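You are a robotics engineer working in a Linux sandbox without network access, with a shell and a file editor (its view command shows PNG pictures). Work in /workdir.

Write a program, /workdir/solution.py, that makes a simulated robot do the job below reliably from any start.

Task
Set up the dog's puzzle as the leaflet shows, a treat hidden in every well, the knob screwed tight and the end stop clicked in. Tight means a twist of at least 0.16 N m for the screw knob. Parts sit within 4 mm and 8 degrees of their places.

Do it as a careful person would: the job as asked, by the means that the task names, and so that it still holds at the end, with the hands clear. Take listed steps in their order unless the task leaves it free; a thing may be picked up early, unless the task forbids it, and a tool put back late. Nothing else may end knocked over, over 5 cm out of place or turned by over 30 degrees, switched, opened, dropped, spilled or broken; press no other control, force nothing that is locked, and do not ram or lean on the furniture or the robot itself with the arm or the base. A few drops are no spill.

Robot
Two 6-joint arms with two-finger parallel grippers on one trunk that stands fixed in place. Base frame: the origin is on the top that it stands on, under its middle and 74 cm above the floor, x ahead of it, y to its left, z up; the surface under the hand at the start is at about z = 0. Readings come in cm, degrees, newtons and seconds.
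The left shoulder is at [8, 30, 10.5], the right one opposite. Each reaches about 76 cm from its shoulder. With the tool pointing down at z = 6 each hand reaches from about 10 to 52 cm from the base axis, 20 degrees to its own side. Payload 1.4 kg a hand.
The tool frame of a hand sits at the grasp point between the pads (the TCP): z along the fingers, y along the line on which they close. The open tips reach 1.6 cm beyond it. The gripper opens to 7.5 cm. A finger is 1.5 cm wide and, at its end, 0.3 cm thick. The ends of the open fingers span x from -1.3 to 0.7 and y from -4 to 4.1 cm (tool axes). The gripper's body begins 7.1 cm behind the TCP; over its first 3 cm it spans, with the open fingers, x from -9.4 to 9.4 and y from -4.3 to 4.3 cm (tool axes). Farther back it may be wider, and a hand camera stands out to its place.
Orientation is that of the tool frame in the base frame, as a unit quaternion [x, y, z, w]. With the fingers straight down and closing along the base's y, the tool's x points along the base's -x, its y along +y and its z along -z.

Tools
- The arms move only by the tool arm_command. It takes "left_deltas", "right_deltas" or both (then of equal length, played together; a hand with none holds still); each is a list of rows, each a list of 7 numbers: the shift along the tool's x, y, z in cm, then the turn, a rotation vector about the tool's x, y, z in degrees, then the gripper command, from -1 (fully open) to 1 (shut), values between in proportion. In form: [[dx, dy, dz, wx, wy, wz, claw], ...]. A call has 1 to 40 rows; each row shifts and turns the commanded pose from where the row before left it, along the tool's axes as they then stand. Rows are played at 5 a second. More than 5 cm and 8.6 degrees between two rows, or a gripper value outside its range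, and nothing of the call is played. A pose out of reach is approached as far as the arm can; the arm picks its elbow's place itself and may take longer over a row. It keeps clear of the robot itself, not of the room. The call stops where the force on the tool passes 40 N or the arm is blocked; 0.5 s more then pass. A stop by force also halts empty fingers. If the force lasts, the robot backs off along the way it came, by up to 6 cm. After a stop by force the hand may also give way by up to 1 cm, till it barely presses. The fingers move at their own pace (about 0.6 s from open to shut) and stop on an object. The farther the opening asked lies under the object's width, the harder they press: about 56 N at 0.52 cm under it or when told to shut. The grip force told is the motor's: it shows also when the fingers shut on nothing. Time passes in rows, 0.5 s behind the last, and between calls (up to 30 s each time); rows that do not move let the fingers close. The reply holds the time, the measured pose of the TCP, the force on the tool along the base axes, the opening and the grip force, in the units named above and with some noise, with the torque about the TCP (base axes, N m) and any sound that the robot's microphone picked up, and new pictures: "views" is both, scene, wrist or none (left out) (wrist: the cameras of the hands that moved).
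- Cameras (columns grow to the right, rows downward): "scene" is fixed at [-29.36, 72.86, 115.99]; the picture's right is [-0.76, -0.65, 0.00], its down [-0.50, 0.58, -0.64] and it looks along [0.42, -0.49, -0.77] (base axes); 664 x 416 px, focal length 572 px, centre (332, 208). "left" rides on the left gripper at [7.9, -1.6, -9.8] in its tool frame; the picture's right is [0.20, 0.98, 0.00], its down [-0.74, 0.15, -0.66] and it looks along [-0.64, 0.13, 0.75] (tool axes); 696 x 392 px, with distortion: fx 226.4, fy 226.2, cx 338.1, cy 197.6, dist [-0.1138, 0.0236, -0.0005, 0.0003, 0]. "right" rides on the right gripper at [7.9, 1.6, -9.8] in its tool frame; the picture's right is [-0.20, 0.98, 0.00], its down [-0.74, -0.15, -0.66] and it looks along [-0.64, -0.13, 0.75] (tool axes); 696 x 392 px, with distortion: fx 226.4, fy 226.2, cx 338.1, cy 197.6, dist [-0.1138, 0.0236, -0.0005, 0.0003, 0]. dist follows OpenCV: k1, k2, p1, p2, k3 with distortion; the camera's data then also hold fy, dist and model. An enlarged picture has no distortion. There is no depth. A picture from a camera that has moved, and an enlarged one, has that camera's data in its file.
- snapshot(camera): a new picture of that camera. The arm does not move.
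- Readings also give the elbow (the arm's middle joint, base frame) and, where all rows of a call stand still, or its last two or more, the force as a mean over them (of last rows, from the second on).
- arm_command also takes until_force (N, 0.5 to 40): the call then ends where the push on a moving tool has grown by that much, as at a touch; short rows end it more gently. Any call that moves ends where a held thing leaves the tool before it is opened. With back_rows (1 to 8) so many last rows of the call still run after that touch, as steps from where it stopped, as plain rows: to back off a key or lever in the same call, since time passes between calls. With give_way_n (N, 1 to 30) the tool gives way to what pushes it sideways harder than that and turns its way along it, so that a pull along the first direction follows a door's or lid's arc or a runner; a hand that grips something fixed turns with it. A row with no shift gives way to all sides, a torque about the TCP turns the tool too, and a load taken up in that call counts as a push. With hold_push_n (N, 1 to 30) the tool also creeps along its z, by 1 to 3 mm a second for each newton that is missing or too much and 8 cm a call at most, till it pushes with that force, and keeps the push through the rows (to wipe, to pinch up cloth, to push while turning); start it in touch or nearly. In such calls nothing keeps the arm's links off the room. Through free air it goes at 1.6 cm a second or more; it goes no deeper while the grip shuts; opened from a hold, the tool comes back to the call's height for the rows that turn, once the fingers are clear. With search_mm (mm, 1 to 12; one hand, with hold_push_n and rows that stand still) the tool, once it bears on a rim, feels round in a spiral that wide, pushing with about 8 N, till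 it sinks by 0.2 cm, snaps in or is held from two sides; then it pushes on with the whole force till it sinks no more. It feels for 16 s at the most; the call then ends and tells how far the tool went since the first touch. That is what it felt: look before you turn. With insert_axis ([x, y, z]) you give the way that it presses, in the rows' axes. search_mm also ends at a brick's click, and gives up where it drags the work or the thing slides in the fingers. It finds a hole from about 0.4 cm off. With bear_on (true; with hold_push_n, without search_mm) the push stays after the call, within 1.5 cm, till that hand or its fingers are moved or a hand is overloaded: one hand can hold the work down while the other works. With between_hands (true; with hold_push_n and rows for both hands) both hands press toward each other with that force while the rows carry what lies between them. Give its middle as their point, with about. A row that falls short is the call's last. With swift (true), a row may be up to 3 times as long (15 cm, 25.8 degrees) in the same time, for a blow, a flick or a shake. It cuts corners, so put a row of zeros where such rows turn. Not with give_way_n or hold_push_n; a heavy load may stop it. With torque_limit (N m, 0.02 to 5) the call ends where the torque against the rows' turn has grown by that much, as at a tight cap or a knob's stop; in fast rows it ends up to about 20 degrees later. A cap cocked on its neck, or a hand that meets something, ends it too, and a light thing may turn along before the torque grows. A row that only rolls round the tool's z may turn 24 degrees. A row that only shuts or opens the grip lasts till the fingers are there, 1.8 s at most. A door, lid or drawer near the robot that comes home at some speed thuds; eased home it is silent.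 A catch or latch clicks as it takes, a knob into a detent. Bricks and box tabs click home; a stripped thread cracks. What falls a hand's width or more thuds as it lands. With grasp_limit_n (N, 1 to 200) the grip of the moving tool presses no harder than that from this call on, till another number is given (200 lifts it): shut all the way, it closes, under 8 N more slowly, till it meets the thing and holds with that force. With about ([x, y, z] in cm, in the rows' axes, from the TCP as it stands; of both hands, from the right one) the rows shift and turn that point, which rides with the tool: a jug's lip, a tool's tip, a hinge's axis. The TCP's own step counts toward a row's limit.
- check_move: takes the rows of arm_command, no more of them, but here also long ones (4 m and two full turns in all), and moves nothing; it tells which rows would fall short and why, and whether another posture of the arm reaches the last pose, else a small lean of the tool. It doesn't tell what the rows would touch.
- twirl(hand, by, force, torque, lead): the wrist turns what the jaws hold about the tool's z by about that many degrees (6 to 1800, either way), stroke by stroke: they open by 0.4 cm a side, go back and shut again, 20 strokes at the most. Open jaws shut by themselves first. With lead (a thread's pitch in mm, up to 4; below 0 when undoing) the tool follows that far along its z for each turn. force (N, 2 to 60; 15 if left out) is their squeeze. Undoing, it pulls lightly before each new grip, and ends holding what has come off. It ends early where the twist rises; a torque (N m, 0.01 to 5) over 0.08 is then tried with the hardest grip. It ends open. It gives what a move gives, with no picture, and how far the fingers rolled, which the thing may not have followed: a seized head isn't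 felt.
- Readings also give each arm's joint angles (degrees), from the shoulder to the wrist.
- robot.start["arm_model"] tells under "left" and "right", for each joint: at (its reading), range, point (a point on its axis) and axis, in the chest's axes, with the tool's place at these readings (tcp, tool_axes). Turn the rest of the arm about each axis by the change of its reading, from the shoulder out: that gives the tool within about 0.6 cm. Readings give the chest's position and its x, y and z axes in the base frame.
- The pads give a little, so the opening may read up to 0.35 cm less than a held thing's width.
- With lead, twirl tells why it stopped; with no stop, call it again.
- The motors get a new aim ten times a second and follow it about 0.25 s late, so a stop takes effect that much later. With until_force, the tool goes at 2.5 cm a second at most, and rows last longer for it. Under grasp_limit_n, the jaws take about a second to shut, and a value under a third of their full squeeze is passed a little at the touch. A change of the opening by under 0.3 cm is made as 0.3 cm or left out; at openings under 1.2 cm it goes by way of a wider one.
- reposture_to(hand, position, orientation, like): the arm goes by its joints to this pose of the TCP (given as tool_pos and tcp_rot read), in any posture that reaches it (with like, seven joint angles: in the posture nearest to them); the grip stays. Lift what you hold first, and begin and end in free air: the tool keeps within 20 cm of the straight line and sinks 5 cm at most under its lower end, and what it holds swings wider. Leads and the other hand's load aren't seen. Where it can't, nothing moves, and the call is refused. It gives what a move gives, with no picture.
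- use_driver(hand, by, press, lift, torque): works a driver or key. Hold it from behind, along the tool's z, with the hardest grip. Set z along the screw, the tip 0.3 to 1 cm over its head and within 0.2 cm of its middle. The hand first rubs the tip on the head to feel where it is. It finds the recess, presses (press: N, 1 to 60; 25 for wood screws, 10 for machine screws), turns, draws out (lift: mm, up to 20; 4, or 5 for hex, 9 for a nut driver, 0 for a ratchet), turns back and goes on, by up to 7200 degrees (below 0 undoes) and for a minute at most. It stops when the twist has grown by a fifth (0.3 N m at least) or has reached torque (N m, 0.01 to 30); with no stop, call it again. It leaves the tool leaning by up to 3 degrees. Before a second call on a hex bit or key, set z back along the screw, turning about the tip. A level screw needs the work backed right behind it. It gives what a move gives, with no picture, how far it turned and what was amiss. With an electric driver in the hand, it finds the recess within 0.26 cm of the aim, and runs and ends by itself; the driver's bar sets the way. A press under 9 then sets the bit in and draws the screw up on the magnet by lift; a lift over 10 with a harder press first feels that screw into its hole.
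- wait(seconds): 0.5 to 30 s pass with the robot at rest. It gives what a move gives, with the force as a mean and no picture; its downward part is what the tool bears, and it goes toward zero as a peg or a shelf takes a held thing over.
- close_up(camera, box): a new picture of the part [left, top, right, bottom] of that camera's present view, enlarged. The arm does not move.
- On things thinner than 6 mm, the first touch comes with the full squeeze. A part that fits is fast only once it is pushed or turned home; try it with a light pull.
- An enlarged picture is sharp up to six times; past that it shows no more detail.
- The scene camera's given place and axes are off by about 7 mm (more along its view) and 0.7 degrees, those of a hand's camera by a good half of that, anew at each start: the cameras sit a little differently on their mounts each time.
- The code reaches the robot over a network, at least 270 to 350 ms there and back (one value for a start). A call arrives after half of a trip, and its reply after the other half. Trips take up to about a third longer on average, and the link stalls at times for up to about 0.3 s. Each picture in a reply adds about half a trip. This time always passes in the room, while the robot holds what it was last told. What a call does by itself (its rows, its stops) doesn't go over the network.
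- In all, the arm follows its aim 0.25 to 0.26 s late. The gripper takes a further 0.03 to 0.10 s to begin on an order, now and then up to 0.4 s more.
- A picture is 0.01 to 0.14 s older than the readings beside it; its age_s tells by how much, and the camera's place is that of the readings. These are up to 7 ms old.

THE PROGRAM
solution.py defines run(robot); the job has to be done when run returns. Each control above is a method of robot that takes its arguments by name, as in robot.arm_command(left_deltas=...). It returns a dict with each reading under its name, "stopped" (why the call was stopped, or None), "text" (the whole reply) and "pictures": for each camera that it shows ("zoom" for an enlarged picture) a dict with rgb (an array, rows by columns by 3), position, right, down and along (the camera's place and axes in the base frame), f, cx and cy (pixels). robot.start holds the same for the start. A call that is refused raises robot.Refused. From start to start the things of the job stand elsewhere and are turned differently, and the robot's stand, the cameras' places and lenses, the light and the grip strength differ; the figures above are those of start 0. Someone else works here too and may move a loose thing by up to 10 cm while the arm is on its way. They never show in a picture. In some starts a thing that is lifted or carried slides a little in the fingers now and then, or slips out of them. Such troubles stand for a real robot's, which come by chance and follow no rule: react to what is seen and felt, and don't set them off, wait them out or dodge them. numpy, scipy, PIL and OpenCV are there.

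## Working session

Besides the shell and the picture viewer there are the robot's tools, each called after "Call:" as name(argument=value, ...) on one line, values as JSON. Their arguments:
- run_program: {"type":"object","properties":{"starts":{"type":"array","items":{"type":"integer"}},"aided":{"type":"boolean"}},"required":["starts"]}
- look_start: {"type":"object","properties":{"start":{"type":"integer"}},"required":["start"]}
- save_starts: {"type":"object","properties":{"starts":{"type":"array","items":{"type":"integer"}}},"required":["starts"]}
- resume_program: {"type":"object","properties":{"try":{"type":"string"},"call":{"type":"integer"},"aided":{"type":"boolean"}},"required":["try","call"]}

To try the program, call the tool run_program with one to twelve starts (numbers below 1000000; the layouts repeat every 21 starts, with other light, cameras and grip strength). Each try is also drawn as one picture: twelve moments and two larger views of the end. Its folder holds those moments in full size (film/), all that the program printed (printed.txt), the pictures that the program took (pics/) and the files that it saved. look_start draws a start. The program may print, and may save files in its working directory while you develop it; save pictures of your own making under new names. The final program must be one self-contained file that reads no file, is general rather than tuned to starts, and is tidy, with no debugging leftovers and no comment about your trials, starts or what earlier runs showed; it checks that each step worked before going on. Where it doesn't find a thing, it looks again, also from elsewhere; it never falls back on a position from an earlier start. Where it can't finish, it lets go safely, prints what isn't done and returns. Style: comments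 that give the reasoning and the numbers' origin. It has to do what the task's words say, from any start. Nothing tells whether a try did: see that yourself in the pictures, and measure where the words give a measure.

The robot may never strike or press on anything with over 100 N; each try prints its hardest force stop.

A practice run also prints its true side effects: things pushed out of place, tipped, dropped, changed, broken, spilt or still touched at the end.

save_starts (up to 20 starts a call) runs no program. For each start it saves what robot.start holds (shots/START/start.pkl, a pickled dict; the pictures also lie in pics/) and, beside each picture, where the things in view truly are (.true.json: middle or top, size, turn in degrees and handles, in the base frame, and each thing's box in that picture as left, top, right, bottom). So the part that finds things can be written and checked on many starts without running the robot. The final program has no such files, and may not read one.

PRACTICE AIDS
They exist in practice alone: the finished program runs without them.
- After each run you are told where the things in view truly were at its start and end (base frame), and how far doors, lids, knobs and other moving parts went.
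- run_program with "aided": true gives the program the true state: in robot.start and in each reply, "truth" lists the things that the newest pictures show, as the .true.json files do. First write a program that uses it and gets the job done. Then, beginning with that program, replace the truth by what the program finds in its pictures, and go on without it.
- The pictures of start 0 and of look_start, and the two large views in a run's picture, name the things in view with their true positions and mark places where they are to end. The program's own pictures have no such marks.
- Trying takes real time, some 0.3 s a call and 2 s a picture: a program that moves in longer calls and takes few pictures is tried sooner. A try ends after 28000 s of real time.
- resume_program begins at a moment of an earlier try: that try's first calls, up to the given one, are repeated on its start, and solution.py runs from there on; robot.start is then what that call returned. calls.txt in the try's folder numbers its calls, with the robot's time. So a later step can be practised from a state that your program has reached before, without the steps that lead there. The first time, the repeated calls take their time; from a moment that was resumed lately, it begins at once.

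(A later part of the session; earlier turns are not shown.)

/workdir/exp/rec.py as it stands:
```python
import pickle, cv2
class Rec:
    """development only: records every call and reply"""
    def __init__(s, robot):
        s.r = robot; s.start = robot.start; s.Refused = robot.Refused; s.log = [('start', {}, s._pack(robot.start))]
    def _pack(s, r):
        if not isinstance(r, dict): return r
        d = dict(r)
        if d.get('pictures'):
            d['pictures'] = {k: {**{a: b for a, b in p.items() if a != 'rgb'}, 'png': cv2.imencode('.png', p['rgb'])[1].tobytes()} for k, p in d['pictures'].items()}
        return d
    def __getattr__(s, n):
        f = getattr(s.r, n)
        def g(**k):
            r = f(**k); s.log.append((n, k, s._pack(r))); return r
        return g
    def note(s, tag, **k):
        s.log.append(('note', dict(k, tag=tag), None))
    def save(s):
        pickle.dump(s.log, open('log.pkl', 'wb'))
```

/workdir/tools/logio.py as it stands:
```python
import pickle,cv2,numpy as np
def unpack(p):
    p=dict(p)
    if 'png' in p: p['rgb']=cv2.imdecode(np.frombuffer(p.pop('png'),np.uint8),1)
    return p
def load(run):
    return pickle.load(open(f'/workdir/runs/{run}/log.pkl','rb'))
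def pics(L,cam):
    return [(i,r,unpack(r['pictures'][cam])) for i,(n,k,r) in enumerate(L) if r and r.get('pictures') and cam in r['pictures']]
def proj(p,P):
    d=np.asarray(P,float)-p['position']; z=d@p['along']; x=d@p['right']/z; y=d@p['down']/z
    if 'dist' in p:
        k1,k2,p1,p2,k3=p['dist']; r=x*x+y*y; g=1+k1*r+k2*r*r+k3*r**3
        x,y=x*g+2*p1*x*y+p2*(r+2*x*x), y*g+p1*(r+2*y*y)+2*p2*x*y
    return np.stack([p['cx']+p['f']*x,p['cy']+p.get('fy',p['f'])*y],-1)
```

```bash
cd /workdir && sed -n 300,600p src/g_job.py
```

```text
        self.sink(arm, P, P[2, 3] - 0.2)
        self.world.loose.append(self.release(arm))

    def put_aside(self, arm):
        """Set the held part down on a bare spot of the table, tilted if the hand holds it so."""
        self.rise(arm, 5.8)
        thing = Thing(arm.held.part, self.held_pose(arm))
        R = (inv(thing.footing) @ thing.pose)[:3, :3] if thing.fallen else np.eye(3)
        for spot in self.planner.free_spots(thing, [arm]):
            cost, P = self.planner.resting_place(arm, thing, inv(arm.held.pose), arm.gap + 1, R, [spot])
            if cost < np.inf:
                return self.set_down(arm, P)
        # With no such spot in reach, it is lowered onto whatever is beneath it.
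        corners = apply(thing.pose, thing.part.corners)
        self.sink(arm, thing.pose, thing.pose[2, 3] - self.world.heights().room(corners, 0))
        self.world.loose.append(self.release(arm))

    def sink(self, arm, P, foot):
        """Lower the held part over the pose P toward a height; the height that its foot reaches.
        The arm gives about 1 cm to 8 N, so whatever is in the way is only pressed lightly."""
        self.follow(arm, arm.line(self.tool_for(arm, P, foot), 0.3), free=False)
        return self.held_pose(arm)[2, 3]

    # Fitting

    def pass_rim(self, arm, P, rim, misses, press):
        """Get the held part's foot past a rim. The holes have no chamfer, so where it catches it is
        lifted and tried a little to the side. `misses` gathers those tries, in the board's axes."""
        axes = self.world.board[:2, :2]
        weights = [0.2, 1] if arm.held.part in SLIDES.values() else [1, 1]
        for _ in range(5):
            Q = shift(*axes @ likeliest_offset(misses, weights)) @ P
            self.align(arm, self.tool_for(arm, Q, rim + 0.35), 0.05)
            # Caught, it seems to sink by up to 0.25 cm, as the arm flexes.
            if self.sink(arm, Q, rim - 0.6 - max(press, 0.3)) < rim - 0.38:
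                return Q
            misses.append((self.held_pose(arm) - P)[:2, 3] @ axes)
        return None

    def small_hole(self, arm, views):
        """Where the disc's small hole is in the board's frame: the disc may have turned."""
        disc = next(thing for thing in self.world.placed if thing.part is DISC)
        for view, turn in zip(views, (15, 1.5)):
            view.blocked = view.blocked + arm.held.pieces(inv(view.mount))
            P, prior = self.world.board @ disc.pose, spread(0.05, 0.05, 0.05, 0.2, 0.2, turn)
            fit = measure(view, DISC, P, prior)
            if fit.share > 0.5:
                disc.pose = inv(self.world.board) @ blend(view, fit, P, prior)[0]
        return apply(disc.pose, [*SMALL_HOLE, 0])[:2]

    def enter(self, arm, goal):
        """Bring the held part past all its rims. Returns its pose there."""
        world, part = self.world, goal.part
        turn, cost = self.planner.best_turn(arm, goal)
        if cost == np.inf:
            raise Setback("this grasp can't reach its place")
        entry, misses = goal.entry @ turn, {rim: [] for rim in goal.rims}
        self.go(arm, arm.solve(self.tool_for(arm, world.board @ entry, goal.hover), 1), rest=2)
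        for _ in range(4):
            views = [self.look(arm), self.check_hold(arm, entry)]
            P = world.board @ (shift(*self.small_hole(arm, views) - PEG_HOLE) if part is PEG else np.eye(4)) @ entry
            for rim in goal.rims:
                if part is PEG and rim == TOP:
                    # In the disc's hole, it turns the disc along with it.
                    P = world.board @ entry
                Q = self.pass_rim(arm, P, rim, misses[rim], goal.press if rim == TOP else 0)
                if Q is None:
                    break
            else:
                # Half of what the hole has pushed it aside is taken over, so that it doesn't bind.
                return shift(*(self.held_pose(arm) - Q)[:2, 3] / 2) @ Q
            self.follow(arm, arm.line(shift(z=goal.hover - self.held_pose(arm)[2, 3]) @ arm.tool(), 1.0), rest=2)
        raise Setback("it won't go in")

    def click_in(self, arm):
        """Press the end stop in, harder each time, until its click is heard. The robot would back
        off at 40 N and pull it out again, so the force stays below that."""
        q = arm.q
        for force in (14, 21, 27, 32, 36):
            stopped = arm.press(q, force)
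            if 'snap' in arm.heard or 'click' in arm.heard:
                self.caught.append(END_STOP)
                return
            if stopped:
                break
        raise Setback("it doesn't click")

    @staticmethod
    def tighten(arm, postures):
        """Turn on in small steps till the twist is twice the 0.16 N m that count as tight, with
        the friction on top. A step of 1.3 degrees adds 0.17 N m at most."""
        for q in postures:
            if arm.follow([q], rest=2, free=False):
                break
            if arm.twist > 0.42:
                arm.command(arm.still(3))
                if arm.twist > 0.38:
                    return True
        return False

    def screw(self, arm, P):
        """Run the knob down its thread stroke by stroke with a light grip, which slips at 0.2 N m
        and so can't strip it. Where it resists, tighten it with a firm grip."""
        heights, foot = self.world.heights(), self.held_pose(arm)[2, 3]
        grasp = grasp_pose(KNOB, yaw_of(inv(arm.held.pose) @ pose(ry(180))), 0)

        def tool(turn, foot):
            return self.tool_for(arm, P @ pose(rz(turn)), max(foot, SHOULDER))

        def last_flat(way):
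            turn = 0
            while abs(turn) < 216 and self.planner.cost(arm, tool(turn + way, 0), 4, heights, 2, 1.5) < np.inf:
                turn += way
            return turn

        def arc(start, stop, step, foot, pitch=PITCH):
            turns = np.ravel(between(np.array([start]), np.array([stop]), step))
            postures = [arm.solve(tool(turn, foot + (turn - start) / 360 * pitch), 0.5) for turn in turns]
            return [q for q in postures if q is not None]

        back, end = last_flat(36), last_flat(-36)
        if back == end:
            raise Setback("the wrist can't turn it")
        self.caught.append(KNOB)
        turn, total, resisted = 0, 0, False
        # The thread takes 0.8 cm, or about six turns; the last of them are made slowly.
        for _ in range(150):
            if resisted:
                if self.tighten(arm, arc(turn, max(turn - 30, end), 1.3, foot - 0.08)):
                    return
                resisted = False
            else:
                postures = arc(turn, end, 7.3 if total < 4 * 360 else 3.7, foot - 0.08)
                resisted = bool(arm.follow(postures, free=False, torque_limit=0.12)) or arm.twist > 0.16
            middle = (turn + end) / 2
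            reached = middle + wrap(yaw_of(inv(P) @ self.held_pose(arm)) - middle)
            total += turn - reached
            foot += (reached - turn) / 360 * PITCH
            self.trace_stroke(arm, resisted, total, foot)
            if total > 12 * 360:
                break
            arm.grip(KNOB.width + 1.0)
            arm.held.pose = inv(grasp)
            turn = reached + 36 * ((back - reached + 2) // 36)
            self.follow(arm, arc(reached, turn, 7.5, foot + 0.05, 0))
            self.align(arm, tool(turn, foot), 0.08)
            arm.grip(0, 45 if resisted else KNOB.squeeze)
        raise Setback("it doesn't get tight")

    def trace_stroke(self, *a):
        pass

    def fit(self, arm, goal):
        """Put the held part in its place and let go."""
        part, arm.heard = goal.part, ''
        P = self.enter(arm, goal)
        foot = goal.foot - goal.press
        if part is TREAT:
            foot += self.world.shortfall(self.tool_for(arm, P, foot), arm.gap + part.let_go)
        if part is KNOB:
            self.screw(arm, P)
        else:
            self.sink(arm, P, foot)
        if part is END_STOP:
            self.click_in(arm)
        elif goal.force:
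            arm.press(arm.q, goal.force)
        elif part in SLIDES.values():
            self.caught.append(part)
        self.release(arm)

    def push_home(self, goal, beyond):
        """Run a slide up the channel, to the closed end or to the slide before it. Gripped, it would
        jam under the lips at a degree's tilt, so the shut fingers only push its knob; they start
        behind the mouth and end `beyond` its place, which the arm's give takes up."""
        world, start, end = self.world, CHANNEL_MOUTH + 1.2, goal.spot[0] - beyond
        world.placed = list(self.done.values())
        arm, T = self.planner.pusher(goal.part, start, end)
        if arm is None:
            raise Setback('no hand can push it')

        def tool(x, rise=0.0):
            return world.board @ shift(x, CHANNEL_Y, TOP + rise) @ T

        world.placed.append(Thing(goal.part, goal.entry))
        arm.claw = arm.claw_for(0)
        self.go(arm, arm.solve(tool(start, 2.8), 1), rest=2)
        self.look(arm)
        self.align(arm, tool(start), 0.15)
        self.follow(arm, arm.line(tool(end), 0.5), rest=3, free=False)
        self.follow(arm, arm.line(tool(goal.spot[0] + 1.2), 0.7))
        self.rise(arm, 8)
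        arm.grip(5)
        self.hint = arm.tool()[:2, 3]

    # Checking

    def shows_seated(self, goal):
        """Does a close-up from where the hand is show a goal's part in its place?"""
        world, part = self.world, goal.part
        view = self.planner.active.close_up(apply(world.board @ goal.pose, np.vstack([part.corners, ring(3.5, 0)])))
        world.see_board(view)
        view.sunk = partial(world.sunk, view)
        P = world.board @ goal.pose
        play = 0.3 if part is TREAT else 0.15
        prior = spread(play, play, 0.15, 1.5, 1.5, {0: 0.1, KNOB.period: 12}.get(part.period, 20 * play))
        fit = measure(view, part, P, prior)
        if fit.count < 8 or fit.share < 0.45:
            return False
        miss = np.abs(to_step(inv(P) @ blend(view, fit, P, prior)[0]))
        # The end stop's flange only passes slides that are within 0.15 cm of their places.
        allowed = [0.18 if part in SLIDES.values() else 0.5, 0.5, 0.3, 6, 6, 180 if part is KNOB else 8]
        self.trace_seat(view, goal, fit, miss)
        # A well leaves the fingers no room to set a treat straighter.
        return part is TREAT or bool((miss < allowed).all())

    def trace_seat(self, *a):
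        pass

    def is_seated(self, goal):
        """Is a goal's part in its place? A no has to be borne out from another viewpoint."""
        spot = apply(self.world.board, goal.pose[:3, 3])[:2]
        if self.hint is None or norm(self.hint - spot) > 6:
            return False
        self.world.placed = [*self.done.values(), Thing(goal.part, goal.pose)]
        self.look(self.planner.active)
        return self.shows_seated(goal) or self.look_from(*self.planner.viewpoint(spot)) and self.shows_seated(goal)

    # The whole

    def recover(self):
        """After a setback: put down what is still held, and get the hand clear."""
        arm = self.planner.active
        if arm.held and arm.gap > 1 and arm.held.part not in self.caught:
            self.put_aside(arm)
        else:
            arm.follow([arm.q], free=False)
            arm.held = None
            # The fingers may be in a well, so they only open wide once they are out.
            if arm.claw > 0.9:
                arm.grip(arm.gap + 0.5)
            self.rise(arm, 6)
            arm.grip(max(arm.gap, 3.5))

    def advance(self, goal, attempt):
        """Do what is next to be done for a goal whose part isn't in its place."""
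        if goal.part not in self.caught:
            self.world.placed = list(self.done.values())
            plan = self.fetch(goal)
            if plan.halfway is not None:
                return self.set_down(plan.arm, plan.halfway)
            self.fit(plan.arm, goal)
        if goal.part in SLIDES.values():
            self.push_home(goal, min(1 + 0.5 * attempt, 2))

    def finish(self, goal):
        """Bring a goal's part to its place, starting over from wherever a setback leaves it."""
        self.hint, trouble, self.planner.shunned = None, None, []
        for attempt in range(12):
            try:
                if trouble:
                    self.recover()
                    trouble = None
                if self.is_seated(goal):
                    self.done[goal] = self.world.placed[-1]
                    return
                self.advance(goal, attempt)
            except (Setback, self.robot.Refused) as setback:
                trouble = setback
                self.planner.shunned.append(self.target)
                if goal.part is KNOB and KNOB in self.caught:
                    break   # it may look seated without being tight
        raise Setback(f'{goal.name}: {trouble or "it is not seen in its place"}')

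    def withdraw(self):
        """Put down whatever is held and fold both arms away."""
        if self.planner.active.held:
            self.recover()
        for arm in self.arms:
            self.park(arm)


def run(robot):
    job = Job(robot)
    try:
        job.begin()
        for goal in GOALS:
            job.finish(goal)
    except (Setback, robot.Refused) as setback:
        print(f'Stopped at {setback}.')
    try:
        job.withdraw()
    except (Setback, robot.Refused) as setback:
        print(f'The hands are not folded away: {setback}.')
    undone = [goal.name for goal in GOALS if goal not in job.done]
    print(f'Not done: {", ".join(undone)}.' if undone else 'The puzzle is set up.')
```

```bash
cd /workdir && cat exp/trace.py | head -150; cat tools/rerun.py; cat tools/build.sh
```

```text
# ---- development only: tracing by monkeypatch ----
import time as _time, traceback as _tb, os as _os
np.set_printoptions(suppress=True, linewidth=200, precision=2)
_LOG = open('dbg.txt', 'w'); _ST = {'n': 0, 'R': None, 'job': None, 'img': 0}
def _now():
    L = _ST['R'].log if _ST['R'] else []
    t = next((r['time'] for n, k, r in L[::-1] if r and 'time' in r), 0)
    return '[%d %.0f]' % (sum(n != 'note' for n, k, r in L) - 1, t)
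def log(*a): print(_now(), *a, file=_LOG, flush=True)
def _wrap(owner, name, after=None, before=None):
    f = getattr(owner, name) if owner else globals()[name]
    def g(*a, **k):
        if before: before(*a, **k)
        r = f(*a, **k)
        if after: after(r, *a, **k)
        return r
    if owner: setattr(owner, name, g)
    else: globals()[name] = g
def _truth(part, P):
    for n, k, r in _ST['R'].log[::-1]:
        if r and r.get('truth'):
            c = [t for t in r['truth'] if part.name in t['name'] and 'centre' in t]
            if not c: return None
            m = apply(P, [0, 0, part.height / 2]); t = min(c, key=lambda t: norm(m - t['centre']))
            return (m - t['centre']).round(2), round(float(wrap(yaw_of(P) - t['yaw'], part.period)), 1) if part.period else 0, t['tilt']
def _pic(view, edges, T, tag, more=None):
    im = np.ascontiguousarray(view.rgb.astype(np.uint8))
    for e, t, c in [(edges, T, (255, 0, 255))] + (more or []):
        for u in view.pixels(apply(t, e.point)): cv2.circle(im, (int(u[0] + .5), int(u[1] + .5)), 1, c, -1)
    cv2.putText(im, _now() + tag, (4, 14), 0, .5, (255, 0, 0), 1)
    _os.makedirs('dbg', exist_ok=True); _ST['img'] += 1
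    cv2.imwrite('dbg/%03d.jpg' % _ST['img'], im[..., ::-1], [cv2.IMWRITE_JPEG_QUALITY, 85]); return _ST['img']
def _after_measure(fit, view, part, P, prior, gap=None):
    n = _pic(view, part_edges(view, part, fit.T, gap), fit.T, ' %s %.2f' % (part.name, fit.share))
    if view.arm: _ST['R'].note('measure', part=PARTS.index(part), P=P, prior=prior, gap=gap, pose=view.pose, mount=view.mount, vgap=view.gap, white=view.white, T=fit.T, n=n, sunk=bool(view.sunk), board=_ST['job'].world.board)
    log('    measure #%d' % n, part.name, '%d/%d' % (fit.count, fit.expected), 'step', to_step(inv(P) @ view.pose @ fit.T), 'z %.2f' % (view.pose @ fit.T)[2, 3], 'vs truth', _truth(part, view.pose @ fit.T))
_wrap(None, 'measure', _after_measure)
_wrap(None, 'blend', lambda r, view, fit, P, prior: log('    blend', to_step(inv(P) @ r[0]), 'surprise %.1f' % r[1]))
def _before_update(cal, predict, fit):
    log('    update %d/%d surprise %.1f' % (fit.count, fit.expected, cal.surprise(predict, fit)), to_step(inv(predict()[0]) @ fit.T))
_wrap(Calibration, 'update', before=_before_update)
_wrap(World, 'see_board', lambda r, w, v: None if r else log('    see_board', r))
_wrap(World, 'search_board', lambda r, w, v, d: log('  search_board', r, w.calibration.x[:3]))
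def _things(job):
    w = job.world; log('board', w.calibration.x[:3])
    for t in sorted(w.loose, key=lambda t: t.part.name): log('   loose', t.part.name, t.pose[:3, 3].round(1), '%.0f q%.2f d%.0f' % (yaw_of(t.pose), t.quality, t.distance), 'lean %.0f' % lean_of(t.pose), 'TALL' * int(w.tall()[COARSE.index(t.middle)]))
    h = w.heights().widened[0]; _os.makedirs('dbg', exist_ok=True); _ST['img'] += 1
    im = cv2.applyColorMap(np.clip(np.sqrt(h) * 70, 0, 255).astype(np.uint8), cv2.COLORMAP_JET)
    im[cv2.resize((~w.bare).astype(np.uint8), h.shape[::-1], interpolation=0) * (h == 0) > 0] = 90
    cv2.imwrite('dbg/%03d.jpg' % _ST['img'], im[::-1, ::-1]); log('map #%d' % _ST['img'])
_wrap(Job, 'begin', lambda r, job: _things(job))
_wrap(Planner, 'plan', lambda p, pl, thing, placing, *a: log('  plan', thing.part.name, thing.pose[:3, 3].round(1), 'tilt %.0f' % lean_of(thing.pose), p.arm and (p.arm.name, 'cost %.1f lean %.0f' % (p.cost, -np.degrees(np.arcsin((thing.pose @ p.grasp)[2, 0])))), None if p.halfway is None else (p.halfway[:2, 3], round(lean_of(p.halfway)))))
_wrap(Job, 'finish', before=lambda job, goal: log('GOAL', goal.name))
_wrap(Job, 'align', lambda r, job, arm, T, within: log('    align', (arm.tool() - T)[:3, 3]))
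def _force(arm): return np.array(arm.reply.get(arm.name + '_mean force', arm.reply[arm.name + '_contact_force'])).round(0)
_wrap(Job, 'sink', lambda r, job, arm, P, foot: log('    sink to %.2f got %.2f' % (foot, r), 'off', (job.held_pose(arm) - P)[:2, 3], 'F', _force(arm), 'gap', arm.gap))
def _seat(r, job, view, goal, fit, miss):
    P = job.world.board @ goal.pose; pts = apply(P, np.vstack([ring(r_, 1.35, n=int(12 * r_) + 1) for r_ in (0, .4, .8, 1.2, 1.6)]))
    ok = view.sees(pts) & ~view.sunk(pts); c = view.read(view.maps[goal.part.colour], view.project(pts))
    log('    SEAT', goal.name, '%d/%d' % (fit.count, fit.expected), miss, 'filled', filled(view, goal.part, P), 'disc %.2f of %d' % (c[ok].mean() if ok.any() else -1, ok.sum()))
_wrap(Job, 'trace_seat', _seat)
_wrap(Job, 'shows_seated', lambda r, job, goal: log('    shows_seated', r))
_wrap(Job, 'pass_rim', lambda r, job, arm, P, rim, misses, press: log('    RIM', arm.held.part.name, rim, 'missed', len(misses), *misses[-5:], 'IN' if r is not None else 'out', (job.held_pose(arm) - P)[:2, 3] @ job.world.board[:2, :2]))
_wrap(Planner, 'pusher', lambda r, pl, part, a, b: log('  pusher', r[0] and (r[0].name, round(yaw_of(r[1] @ pose(ry(180)))), round(180 - lean_of(r[1])))))
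def _followed(r, arm, postures, **k):
    if r or k.get('until_force') or k.get('rest') == 3: log('    FOLLOW', k, 'tool', apply(inv(_ST['job'].world.board), arm.tool()[:3, 3]), _force(arm), (r or '')[:150])
_wrap(Arm, 'follow', _followed)
_wrap(Arm, 'press', lambda r, arm, q, force: log('    press', force, 'F', _force(arm), 'moved', (arm.tool() - arm.tool(q))[:3, 3], r))
_wrap(Job, 'release', before=lambda job, arm: log('    release at', apply(inv(job.world.board), job.held_pose(arm)[:3, 3]), _force(arm)))
_wrap(Arm, 'grip', lambda r, arm, *a, **k: log('    grip', a, 'gap', arm.gap, 'force', arm.reply[arm.name + '_grasp_force']))
def _said(r, arm, reply):
    keys = set(reply) | {'pictures'}
    extra = [l for l in reply.get('text', '').split('\n') if l.strip() and l.split(':')[0].strip() not in keys and not l.startswith('stops so')]
    odd = {k: v for k, v in reply.items() if ('out of reach' in k or not k.startswith(('left', 'right', 'chest'))) and k not in ('time', 'text', 'pictures', 'truth', 'arm_model', 'stops so far') and v}
    if extra or odd: log('    SAID', odd, ' | '.join(extra)[:500])
_wrap(Arm, 'take', _said)
_wrap(Job, 'trace_stroke', lambda r, job, arm, stopped, total, foot: log('    stroke total %.0f foot %.2f' % (total, foot), 'tool', apply(inv(job.world.board), arm.tool()[:3, 3]), 'lag %.1f' % (arm.aim[5] - arm.q[5]), 'T', arm.reply[arm.name + '_torque'], 'F', _force(arm), 'gap', arm.gap, stopped))
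_t0 = Job.tighten
def _tighten(arm, postures):
    r = _t0(arm, postures); log('    tighten', r, 'twist', arm.twist, 'lag %.1f' % (arm.aim[5] - arm.q[5]), 'gap', arm.gap); return r
Job.tighten = staticmethod(_tighten)
_wrap(Planner, 'viewpoint', lambda r, pl, spot: log('  viewpoint', spot, r[0] and r[0].name))
_wrap(Job, 'recover', before=lambda job: log('  recover', job.planner.active.name, job.planner.active.gap, job.planner.active.held and job.planner.active.held.part.name))
_wrap(Setback, '__init__', before=lambda s, *a: log('SETBACK', *a))
_wrap(Job, '__init__', lambda r, job, robot: _ST.update(job=job))
_run = run
def run(robot):
    R = _ST['R'] = Rec(robot); t0 = _time.process_time()
    try: _run(R)
    except Exception: log(_tb.format_exc()); print(_tb.format_exc()[-300:])
    log('END cpu %.0f' % (_time.process_time() - t0)); R.save()
"""rerun.py RUN CALL: replays a run's replies through the job up to a call; pickles the job to tmp/job_RUN_CALL.pkl"""
from dev import *
import pickle
class Stop(BaseException): pass
class Fake:
    class Refused(Exception): pass
    def __init__(s, run, upto):
        s.L=[e for e in load(run) if e[0]!='note']; s.i=0; s.upto=upto; s.start=s.fix(s.L[0][2])
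    def fix(s,r): return dict(r,pictures={k:unpack(p) for k,p in (r.get('pictures') or {}).items()})
    def __getattr__(s,n):
        if n.startswith('__'): raise AttributeError(n)
        def g(**k):
            s.i+=1
            if s.i>s.upto or s.i>=len(s.L): raise Stop()
            name,kk,r=s.L[s.i]
            if name!=n: print('DIVERGED at',s.i,n,name); raise Stop()
            return s.fix(r)
        return g
class P(pickle.Pickler):
    def persistent_id(s,o):
        if isinstance(o,Part): 
            for i,p in enumerate(PARTS):
                if o is p: return ('part',i)
        if isinstance(o,Goal): return ('goal',GOALS.index(o))
        if isinstance(o,Fake): return ('robot',0)
class U(pickle.Unpickler):
    def persistent_load(s,k): return {'part':PARTS,'goal':GOALS,'robot':[None]}[k[0]][k[1]]
def job_at(run,call):
    import os
    f='/workdir/tmp/job_%s_%d.pkl'%(run,call)
    if os.path.exists(f): return U(open(f,'rb')).load()
    job=Job(Fake(run,call))
    try:
        job.begin()
        for g in GOALS: job.finish(g)
    except (Stop,Setback) as e: print('ended',repr(e),job.robot.i)
    P(open(f,'wb')).dump(job); return job
if __name__=='__main__': job_at(sys.argv[1],int(sys.argv[2]))
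#!/bin/bash
# build.sh [experiment file]: concatenates the sources (and recorder + experiment) into solution.py
cd /workdir
if [ -z "$1" ]; then cat src/*.py > solution.py; else cat src/*.py exp/rec.py "$@" > solution.py; fi
python3 -m py_compile solution.py
```

```bash
cd /workdir && awk '/GOAL/{n=NR} {a[NR]=$0} END{for(i=n;i<=NR;i++)print a[i]}' runs/020_start14/dbg.txt | cut -c1-220 | head -70
```

```text
[448 1032] GOAL screw knob
[448 1032]   plan screw knob [-0.3 -8.6  0. ] tilt 0 ('right', 'cost 17.1 lean -15') (array([ 7. , -7.5]), 0)
[449 1041] SETBACK there is no way for the arm
[449 1041]   recover right 2.58 None
[452 1046]     grip (4.88,) gap 4.88 force 0.0
[452 1046]   plan screw knob [-0.3 -8.6  0. ] tilt 0 ('left', 'cost 17.8 lean -15') (array([7. , 8.5]), 0)
[454 1056]     see_board None
[455 1056]     measure #57 screw knob 117/133 step [-0.07  0.02  0.04  0.02  0.02  4.93] z 0.04 vs truth None
[455 1056]     measure #58 screw knob 118/133 step [-0.06  0.04  0.04  0.02  0.02 -7.05] z 0.04 vs truth None
[455 1056]     measure #59 screw knob 117/133 step [-0.05  0.05  0.04  0.03  0.01 16.93] z 0.04 vs truth None
[455 1056]     blend [ 0.01 -0.01  0.01  0.    0.   -0.  ] surprise 0.0
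[455 1056]   plan screw knob [-0.3 -8.6  0. ] tilt 0 ('right', 'cost 18.5 lean 30') (array([ 7. , -7.5]), 0)
[456 1067] SETBACK there is no way for the arm
[456 1067]   recover right 4.88 None
[459 1072]     grip (4.88,) gap 4.88 force 0.1
[459 1072]   plan screw knob [-0.3 -8.6  0. ] tilt 0 ('right', 'cost 19.5 lean 30') (array([ 7. , -7.5]), 0)
[459 1072] SETBACK there is no way for the arm
[459 1072]   recover right 4.88 None
[462 1077]     grip (4.88,) gap 4.88 force 0.0
[462 1077]   plan screw knob [-0.3 -8.6  0. ] tilt 0 ('right', 'cost 19.5 lean -30') (array([ 7. , -7.5]), 0)
[465 1091]     see_board None
[466 1091]     measure #60 screw knob 119/133 step [0.02 0.   0.22 0.02 0.14 5.29] z 0.22 vs truth (array([-1.32,  0.69,  0.22]), 17.3, 0)
[466 1091]     measure #61 screw knob 118/133 step [ 0.05 -0.    0.31  0.06  0.11 -7.02] z 0.31 vs truth (array([-1.3 ,  0.71,  0.31]), 17.0, 0)
[466 1091]     measure #62 screw knob 113/133 step [  0.08  -0.03   0.46   0.14   0.   -19.2 ] z 0.46 vs truth (array([-1.26,  0.72,  0.46]), 16.8, 0)
[466 1091]     blend [-0.02  0.01  0.03 -0.    0.    0.02] surprise 1.0
[466 1091]   plan screw knob [-0.4 -8.2  0. ] tilt 0 ('right', 'cost 20.9 lean -30') (array([ 7. , -7.5]), 0)
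[467 1094]     align [0.02 0.06 0.04]
[471 1102]     grip (0, 15) gap 3.16 force 15.3
[473 1108]     SAID {'right hand out of reach, approached as far as the arm can': "row 17 (row 17: the arm would meet the robot's body; short by 0.8 cm and 0.0 degrees)"} 
[473 1108]     FOLLOW {'rest': 2} tool [ 18.6  -14.99   5.83] [-1.  1.  1.] row 17 (row 17: the arm would meet the robot's body; short by 0.8 cm and 0.0 degrees)
[473 1108] SETBACK row 17 (row 17: the arm would meet the robot's body; short by 0.8 cm and 0.0 degrees)
[473 1108]   recover right 3.16 screw knob
[475 1112]     SAID {'right hand out of reach, approached as far as the arm can': "row 10 (row 10: the arm would meet the robot's body; short by 0.9 cm and 5.0 degrees)"} 
[475 1112]     FOLLOW {'rest': 2} tool [ 18.77 -11.87  14.31] [-0. -2. -3.] row 10 (row 10: the arm would meet the robot's body; short by 0.9 cm and 5.0 degrees)
[475 1112] SETBACK row 10 (row 10: the arm would meet the robot's body; short by 0.9 cm and 5.0 degrees)
[475 1112]   recover right 3.16 screw knob
[477 1115]     SAID {'right hand out of reach, approached as far as the arm can': "row 1 (row 1: the arm would meet the robot's body; short by 0.8 cm and 5.0 degrees)"} 
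[477 1115]     FOLLOW {'rest': 2} tool [ 18.76 -11.86  14.31] [ 1. -2. -3.] row 1 (row 1: the arm would meet the robot's body; short by 0.8 cm and 5.0 degrees)
[477 1115] SETBACK row 1 (row 1: the arm would meet the robot's body; short by 0.8 cm and 5.0 degrees)
[477 1115]   recover right 3.16 screw knob
[479 1117]     SAID {'right hand out of reach, approached as far as the arm can': "row 1 (row 1: the arm would meet the robot's body; short by 2.2 cm and 6.0 degrees)"} 
[479 1117]     FOLLOW {'rest': 2} tool [ 18.79 -11.84  14.32] [ 1. -1. -2.] row 1 (row 1: the arm would meet the robot's body; short by 2.2 cm and 6.0 degrees)
[479 1117] SETBACK row 1 (row 1: the arm would meet the robot's body; short by 2.2 cm and 6.0 degrees)
[479 1117]   recover right 3.16 screw knob
[481 1120]     SAID {'right hand out of reach, approached as far as the arm can': "row 1 (row 1: the arm would meet the robot's body; short by 0.8 cm and 4.0 degrees)"} 
[481 1120]     FOLLOW {'rest': 2} tool [ 18.77 -11.87  14.35] [-0.  1. -0.] row 1 (row 1: the arm would meet the robot's body; short by 0.8 cm and 4.0 degrees)
[481 1120] SETBACK row 1 (row 1: the arm would meet the robot's body; short by 0.8 cm and 4.0 degrees)
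[481 1120]   recover right 3.16 screw knob
[483 1122]     SAID {'right hand out of reach, approached as far as the arm can': "row 1 (row 1: the arm would meet the robot's body; short by 2.3 cm and 4.0 degrees)"} 
[483 1122]     FOLLOW {'rest': 2} tool [ 18.77 -11.86  14.36] [-0. -0. -1.] row 1 (row 1: the arm would meet the robot's body; short by 2.3 cm and 4.0 degrees)
[483 1122] SETBACK row 1 (row 1: the arm would meet the robot's body; short by 2.3 cm and 4.0 degrees)
[483 1122]   recover right 3.16 screw knob
[485 1125]     SAID {'right hand out of reach, approached as far as the arm can': "row 1 (row 1: the arm would meet the robot's body; short by 0.9 cm and 4.0 degrees)"} 
[485 1125]     FOLLOW {'rest': 2} tool [ 18.78 -11.87  14.36] [ 1. -1. -0.] row 1 (row 1: the arm would meet the robot's body; short by 0.9 cm and 4.0 degrees)
[485 1125] SETBACK row 1 (row 1: the arm would meet the robot's body; short by 0.9 cm and 4.0 degrees)
[485 1125]   recover right 3.16 screw knob
[487 1128]     SAID {'right hand out of reach, approached as far as the arm can': "row 1 (row 1: the arm would meet the robot's body; short by 0.7 cm and 5.0 degrees)"} 
[487 1128]     FOLLOW {'rest': 2} tool [ 18.77 -11.87  14.36] [ 1. -1. -1.] row 1 (row 1: the arm would meet the robot's body; short by 0.7 cm and 5.0 degrees)
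[487 1128] SETBACK row 1 (row 1: the arm would meet the robot's body; short by 0.7 cm and 5.0 degrees)
[487 1128]   recover right 3.16 screw knob
[489 1130]     SAID {'right hand out of reach, approached as far as the arm can': "row 1 (row 1: the arm would meet the robot's body; short by 2.2 cm and 6.0 degrees)"} 
[489 1130]     FOLLOW {'rest': 2} tool [ 18.77 -11.87  14.37] [ 1. -2. -1.] row 1 (row 1: the arm would meet the robot's body; short by 2.2 cm and 6.0 degrees)
[489 1130] SETBACK row 1 (row 1: the arm would meet the robot's body; short by 2.2 cm and 6.0 degrees)
[489 1130] SETBACK screw knob: row 1 (row 1: the arm would meet the robot's body; short by 2.2 cm and 6.0 degrees)
[489 1130]   recover right 3.16 screw knob
[491 1133]     SAID {'right hand out of reach, approached as far as the arm can': "row 1 (row 1: the arm would meet the robot's body; short by 0.8 cm and 4.0 degrees)"} 
[491 1133]     FOLLOW {'rest': 2} tool [ 18.76 -11.87  14.38] [ 0. -0. -0.] row 1 (row 1: the arm would meet the robot's body; short by 0.8 cm and 4.0 degrees)
[491 1133] SETBACK row 1 (row 1: the arm would meet the robot's body; short by 0.8 cm and 4.0 degrees)
[491 1133] END cpu 185
```

```bash
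cd /workdir && cat tools/dev.py | head -60; ls tmp/*.py; ls runs/020_start14/film | head -20; ls start0/pics; (time PYTHONPATH=tools:$PYTHONPATH python3 tools/rerun.py 020_start14 472) 2>&1 | tail -5
```

```text
import sys,glob,types
sys.path[:0]=['/workdir/tools','/workdir/exp']
from logio import *
_src=''.join(open(f).read() for f in sorted(glob.glob('/workdir/src/*.py')))
open('/workdir/tmp/sol_dev.py','w').write(_src)
sys.path.insert(0,'/workdir/tmp')
import sol_dev as S
from sol_dev import *
np.set_printoptions(suppress=True,linewidth=170,precision=3)
def draw(view,edges,T,k=1,col=(255,0,255),im=None):
    if im is None: im=cv2.resize(view.rgb.astype(np.uint8),None,fx=k,fy=k,interpolation=cv2.INTER_CUBIC)
    for u in view.pixels(apply(T,edges.point)):
        cv2.circle(im,(int((u[0]+.5)*k),int((u[1]+.5)*k)),1 if k>2 else 0,col,-1)
    return im
def sheet(ims,cols,out='/workdir/tmp/a.png'):
    h=max(i.shape[0] for i in ims);w=max(i.shape[1] for i in ims)
    M=np.zeros((h*((len(ims)+cols-1)//cols),w*cols,3),np.uint8)
    for n,i in enumerate(ims): M[n//cols*h:n//cols*h+i.shape[0],n%cols*w:n%cols*w+i.shape[1]]=i
    cv2.imwrite(out,M[...,::-1])
def zooms(run):
    """(note, View with true pose) for each noted close-up"""
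    L=load(run); out=[]
    for i,(n,k,r) in enumerate(L):
        if n=='note' and i+1<len(L) and L[i+1][0]=='close_up':
            v=View(unpack(L[i+1][2]['pictures']['zoom']),k.get('white'))
            if 'pose' in k: v.pose=k['pose']
            v.box=L[i+1][1]['box']; out.append((k,v))
    return out
def label(im,t):
    im=np.ascontiguousarray(im.astype(np.uint8)); cv2.putText(im,t,(4,14),0,.5,(255,0,0),1); return im
tmp/bba.py
tmp/bench_m.py
tmp/bfit.py
tmp/cal.py
tmp/cm.py
tmp/col.py
tmp/fing.py
tmp/fing0.py
tmp/fr.py
tmp/gm.py
tmp/kp.py
tmp/kp2.py
tmp/mast.py
tmp/meas.py
tmp/meas2.py
tmp/p19.py
tmp/p20.py
tmp/rect.py
tmp/sol_dev.py
tmp/st.py
tmp/t1.py
tmp/t10.py
tmp/t11.py
tmp/t12.py
tmp/t13.py
tmp/t14.py
tmp/t15.py
tmp/t16.py
tmp/t17.py
tmp/t18.py
tmp/t19.py
tmp/t2.py
tmp/t20.py
tmp/t21.py
tmp/t22.py
tmp/t23.py
tmp/t24.py
tmp/t3.py
tmp/t4.py
tmp/t5.py
tmp/t6.py
tmp/t7.py
tmp/t8.py
tmp/t9.py
tmp/t_det.py
tmp/t_grid.py
tmp/t_plan.py
tmp/t_push.py
tmp/why.py
tmp/z.py
tmp/z2.py
tmp/z3.py
00_0s.png
01_37s.png
02_62s.png
03_141s.png
04_199s.png
05_281s.png
06_351s.png
07_486s.png
08_680s.png
09_891s.png
10_994s.png
11_1133s.png
000_left.json
000_left.png
000_right.json
000_right.png
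000_scene.json
000_scene.png
ended Stop() 473

real	1m32.193s
user	1m38.610s
sys	0m0.755s
```

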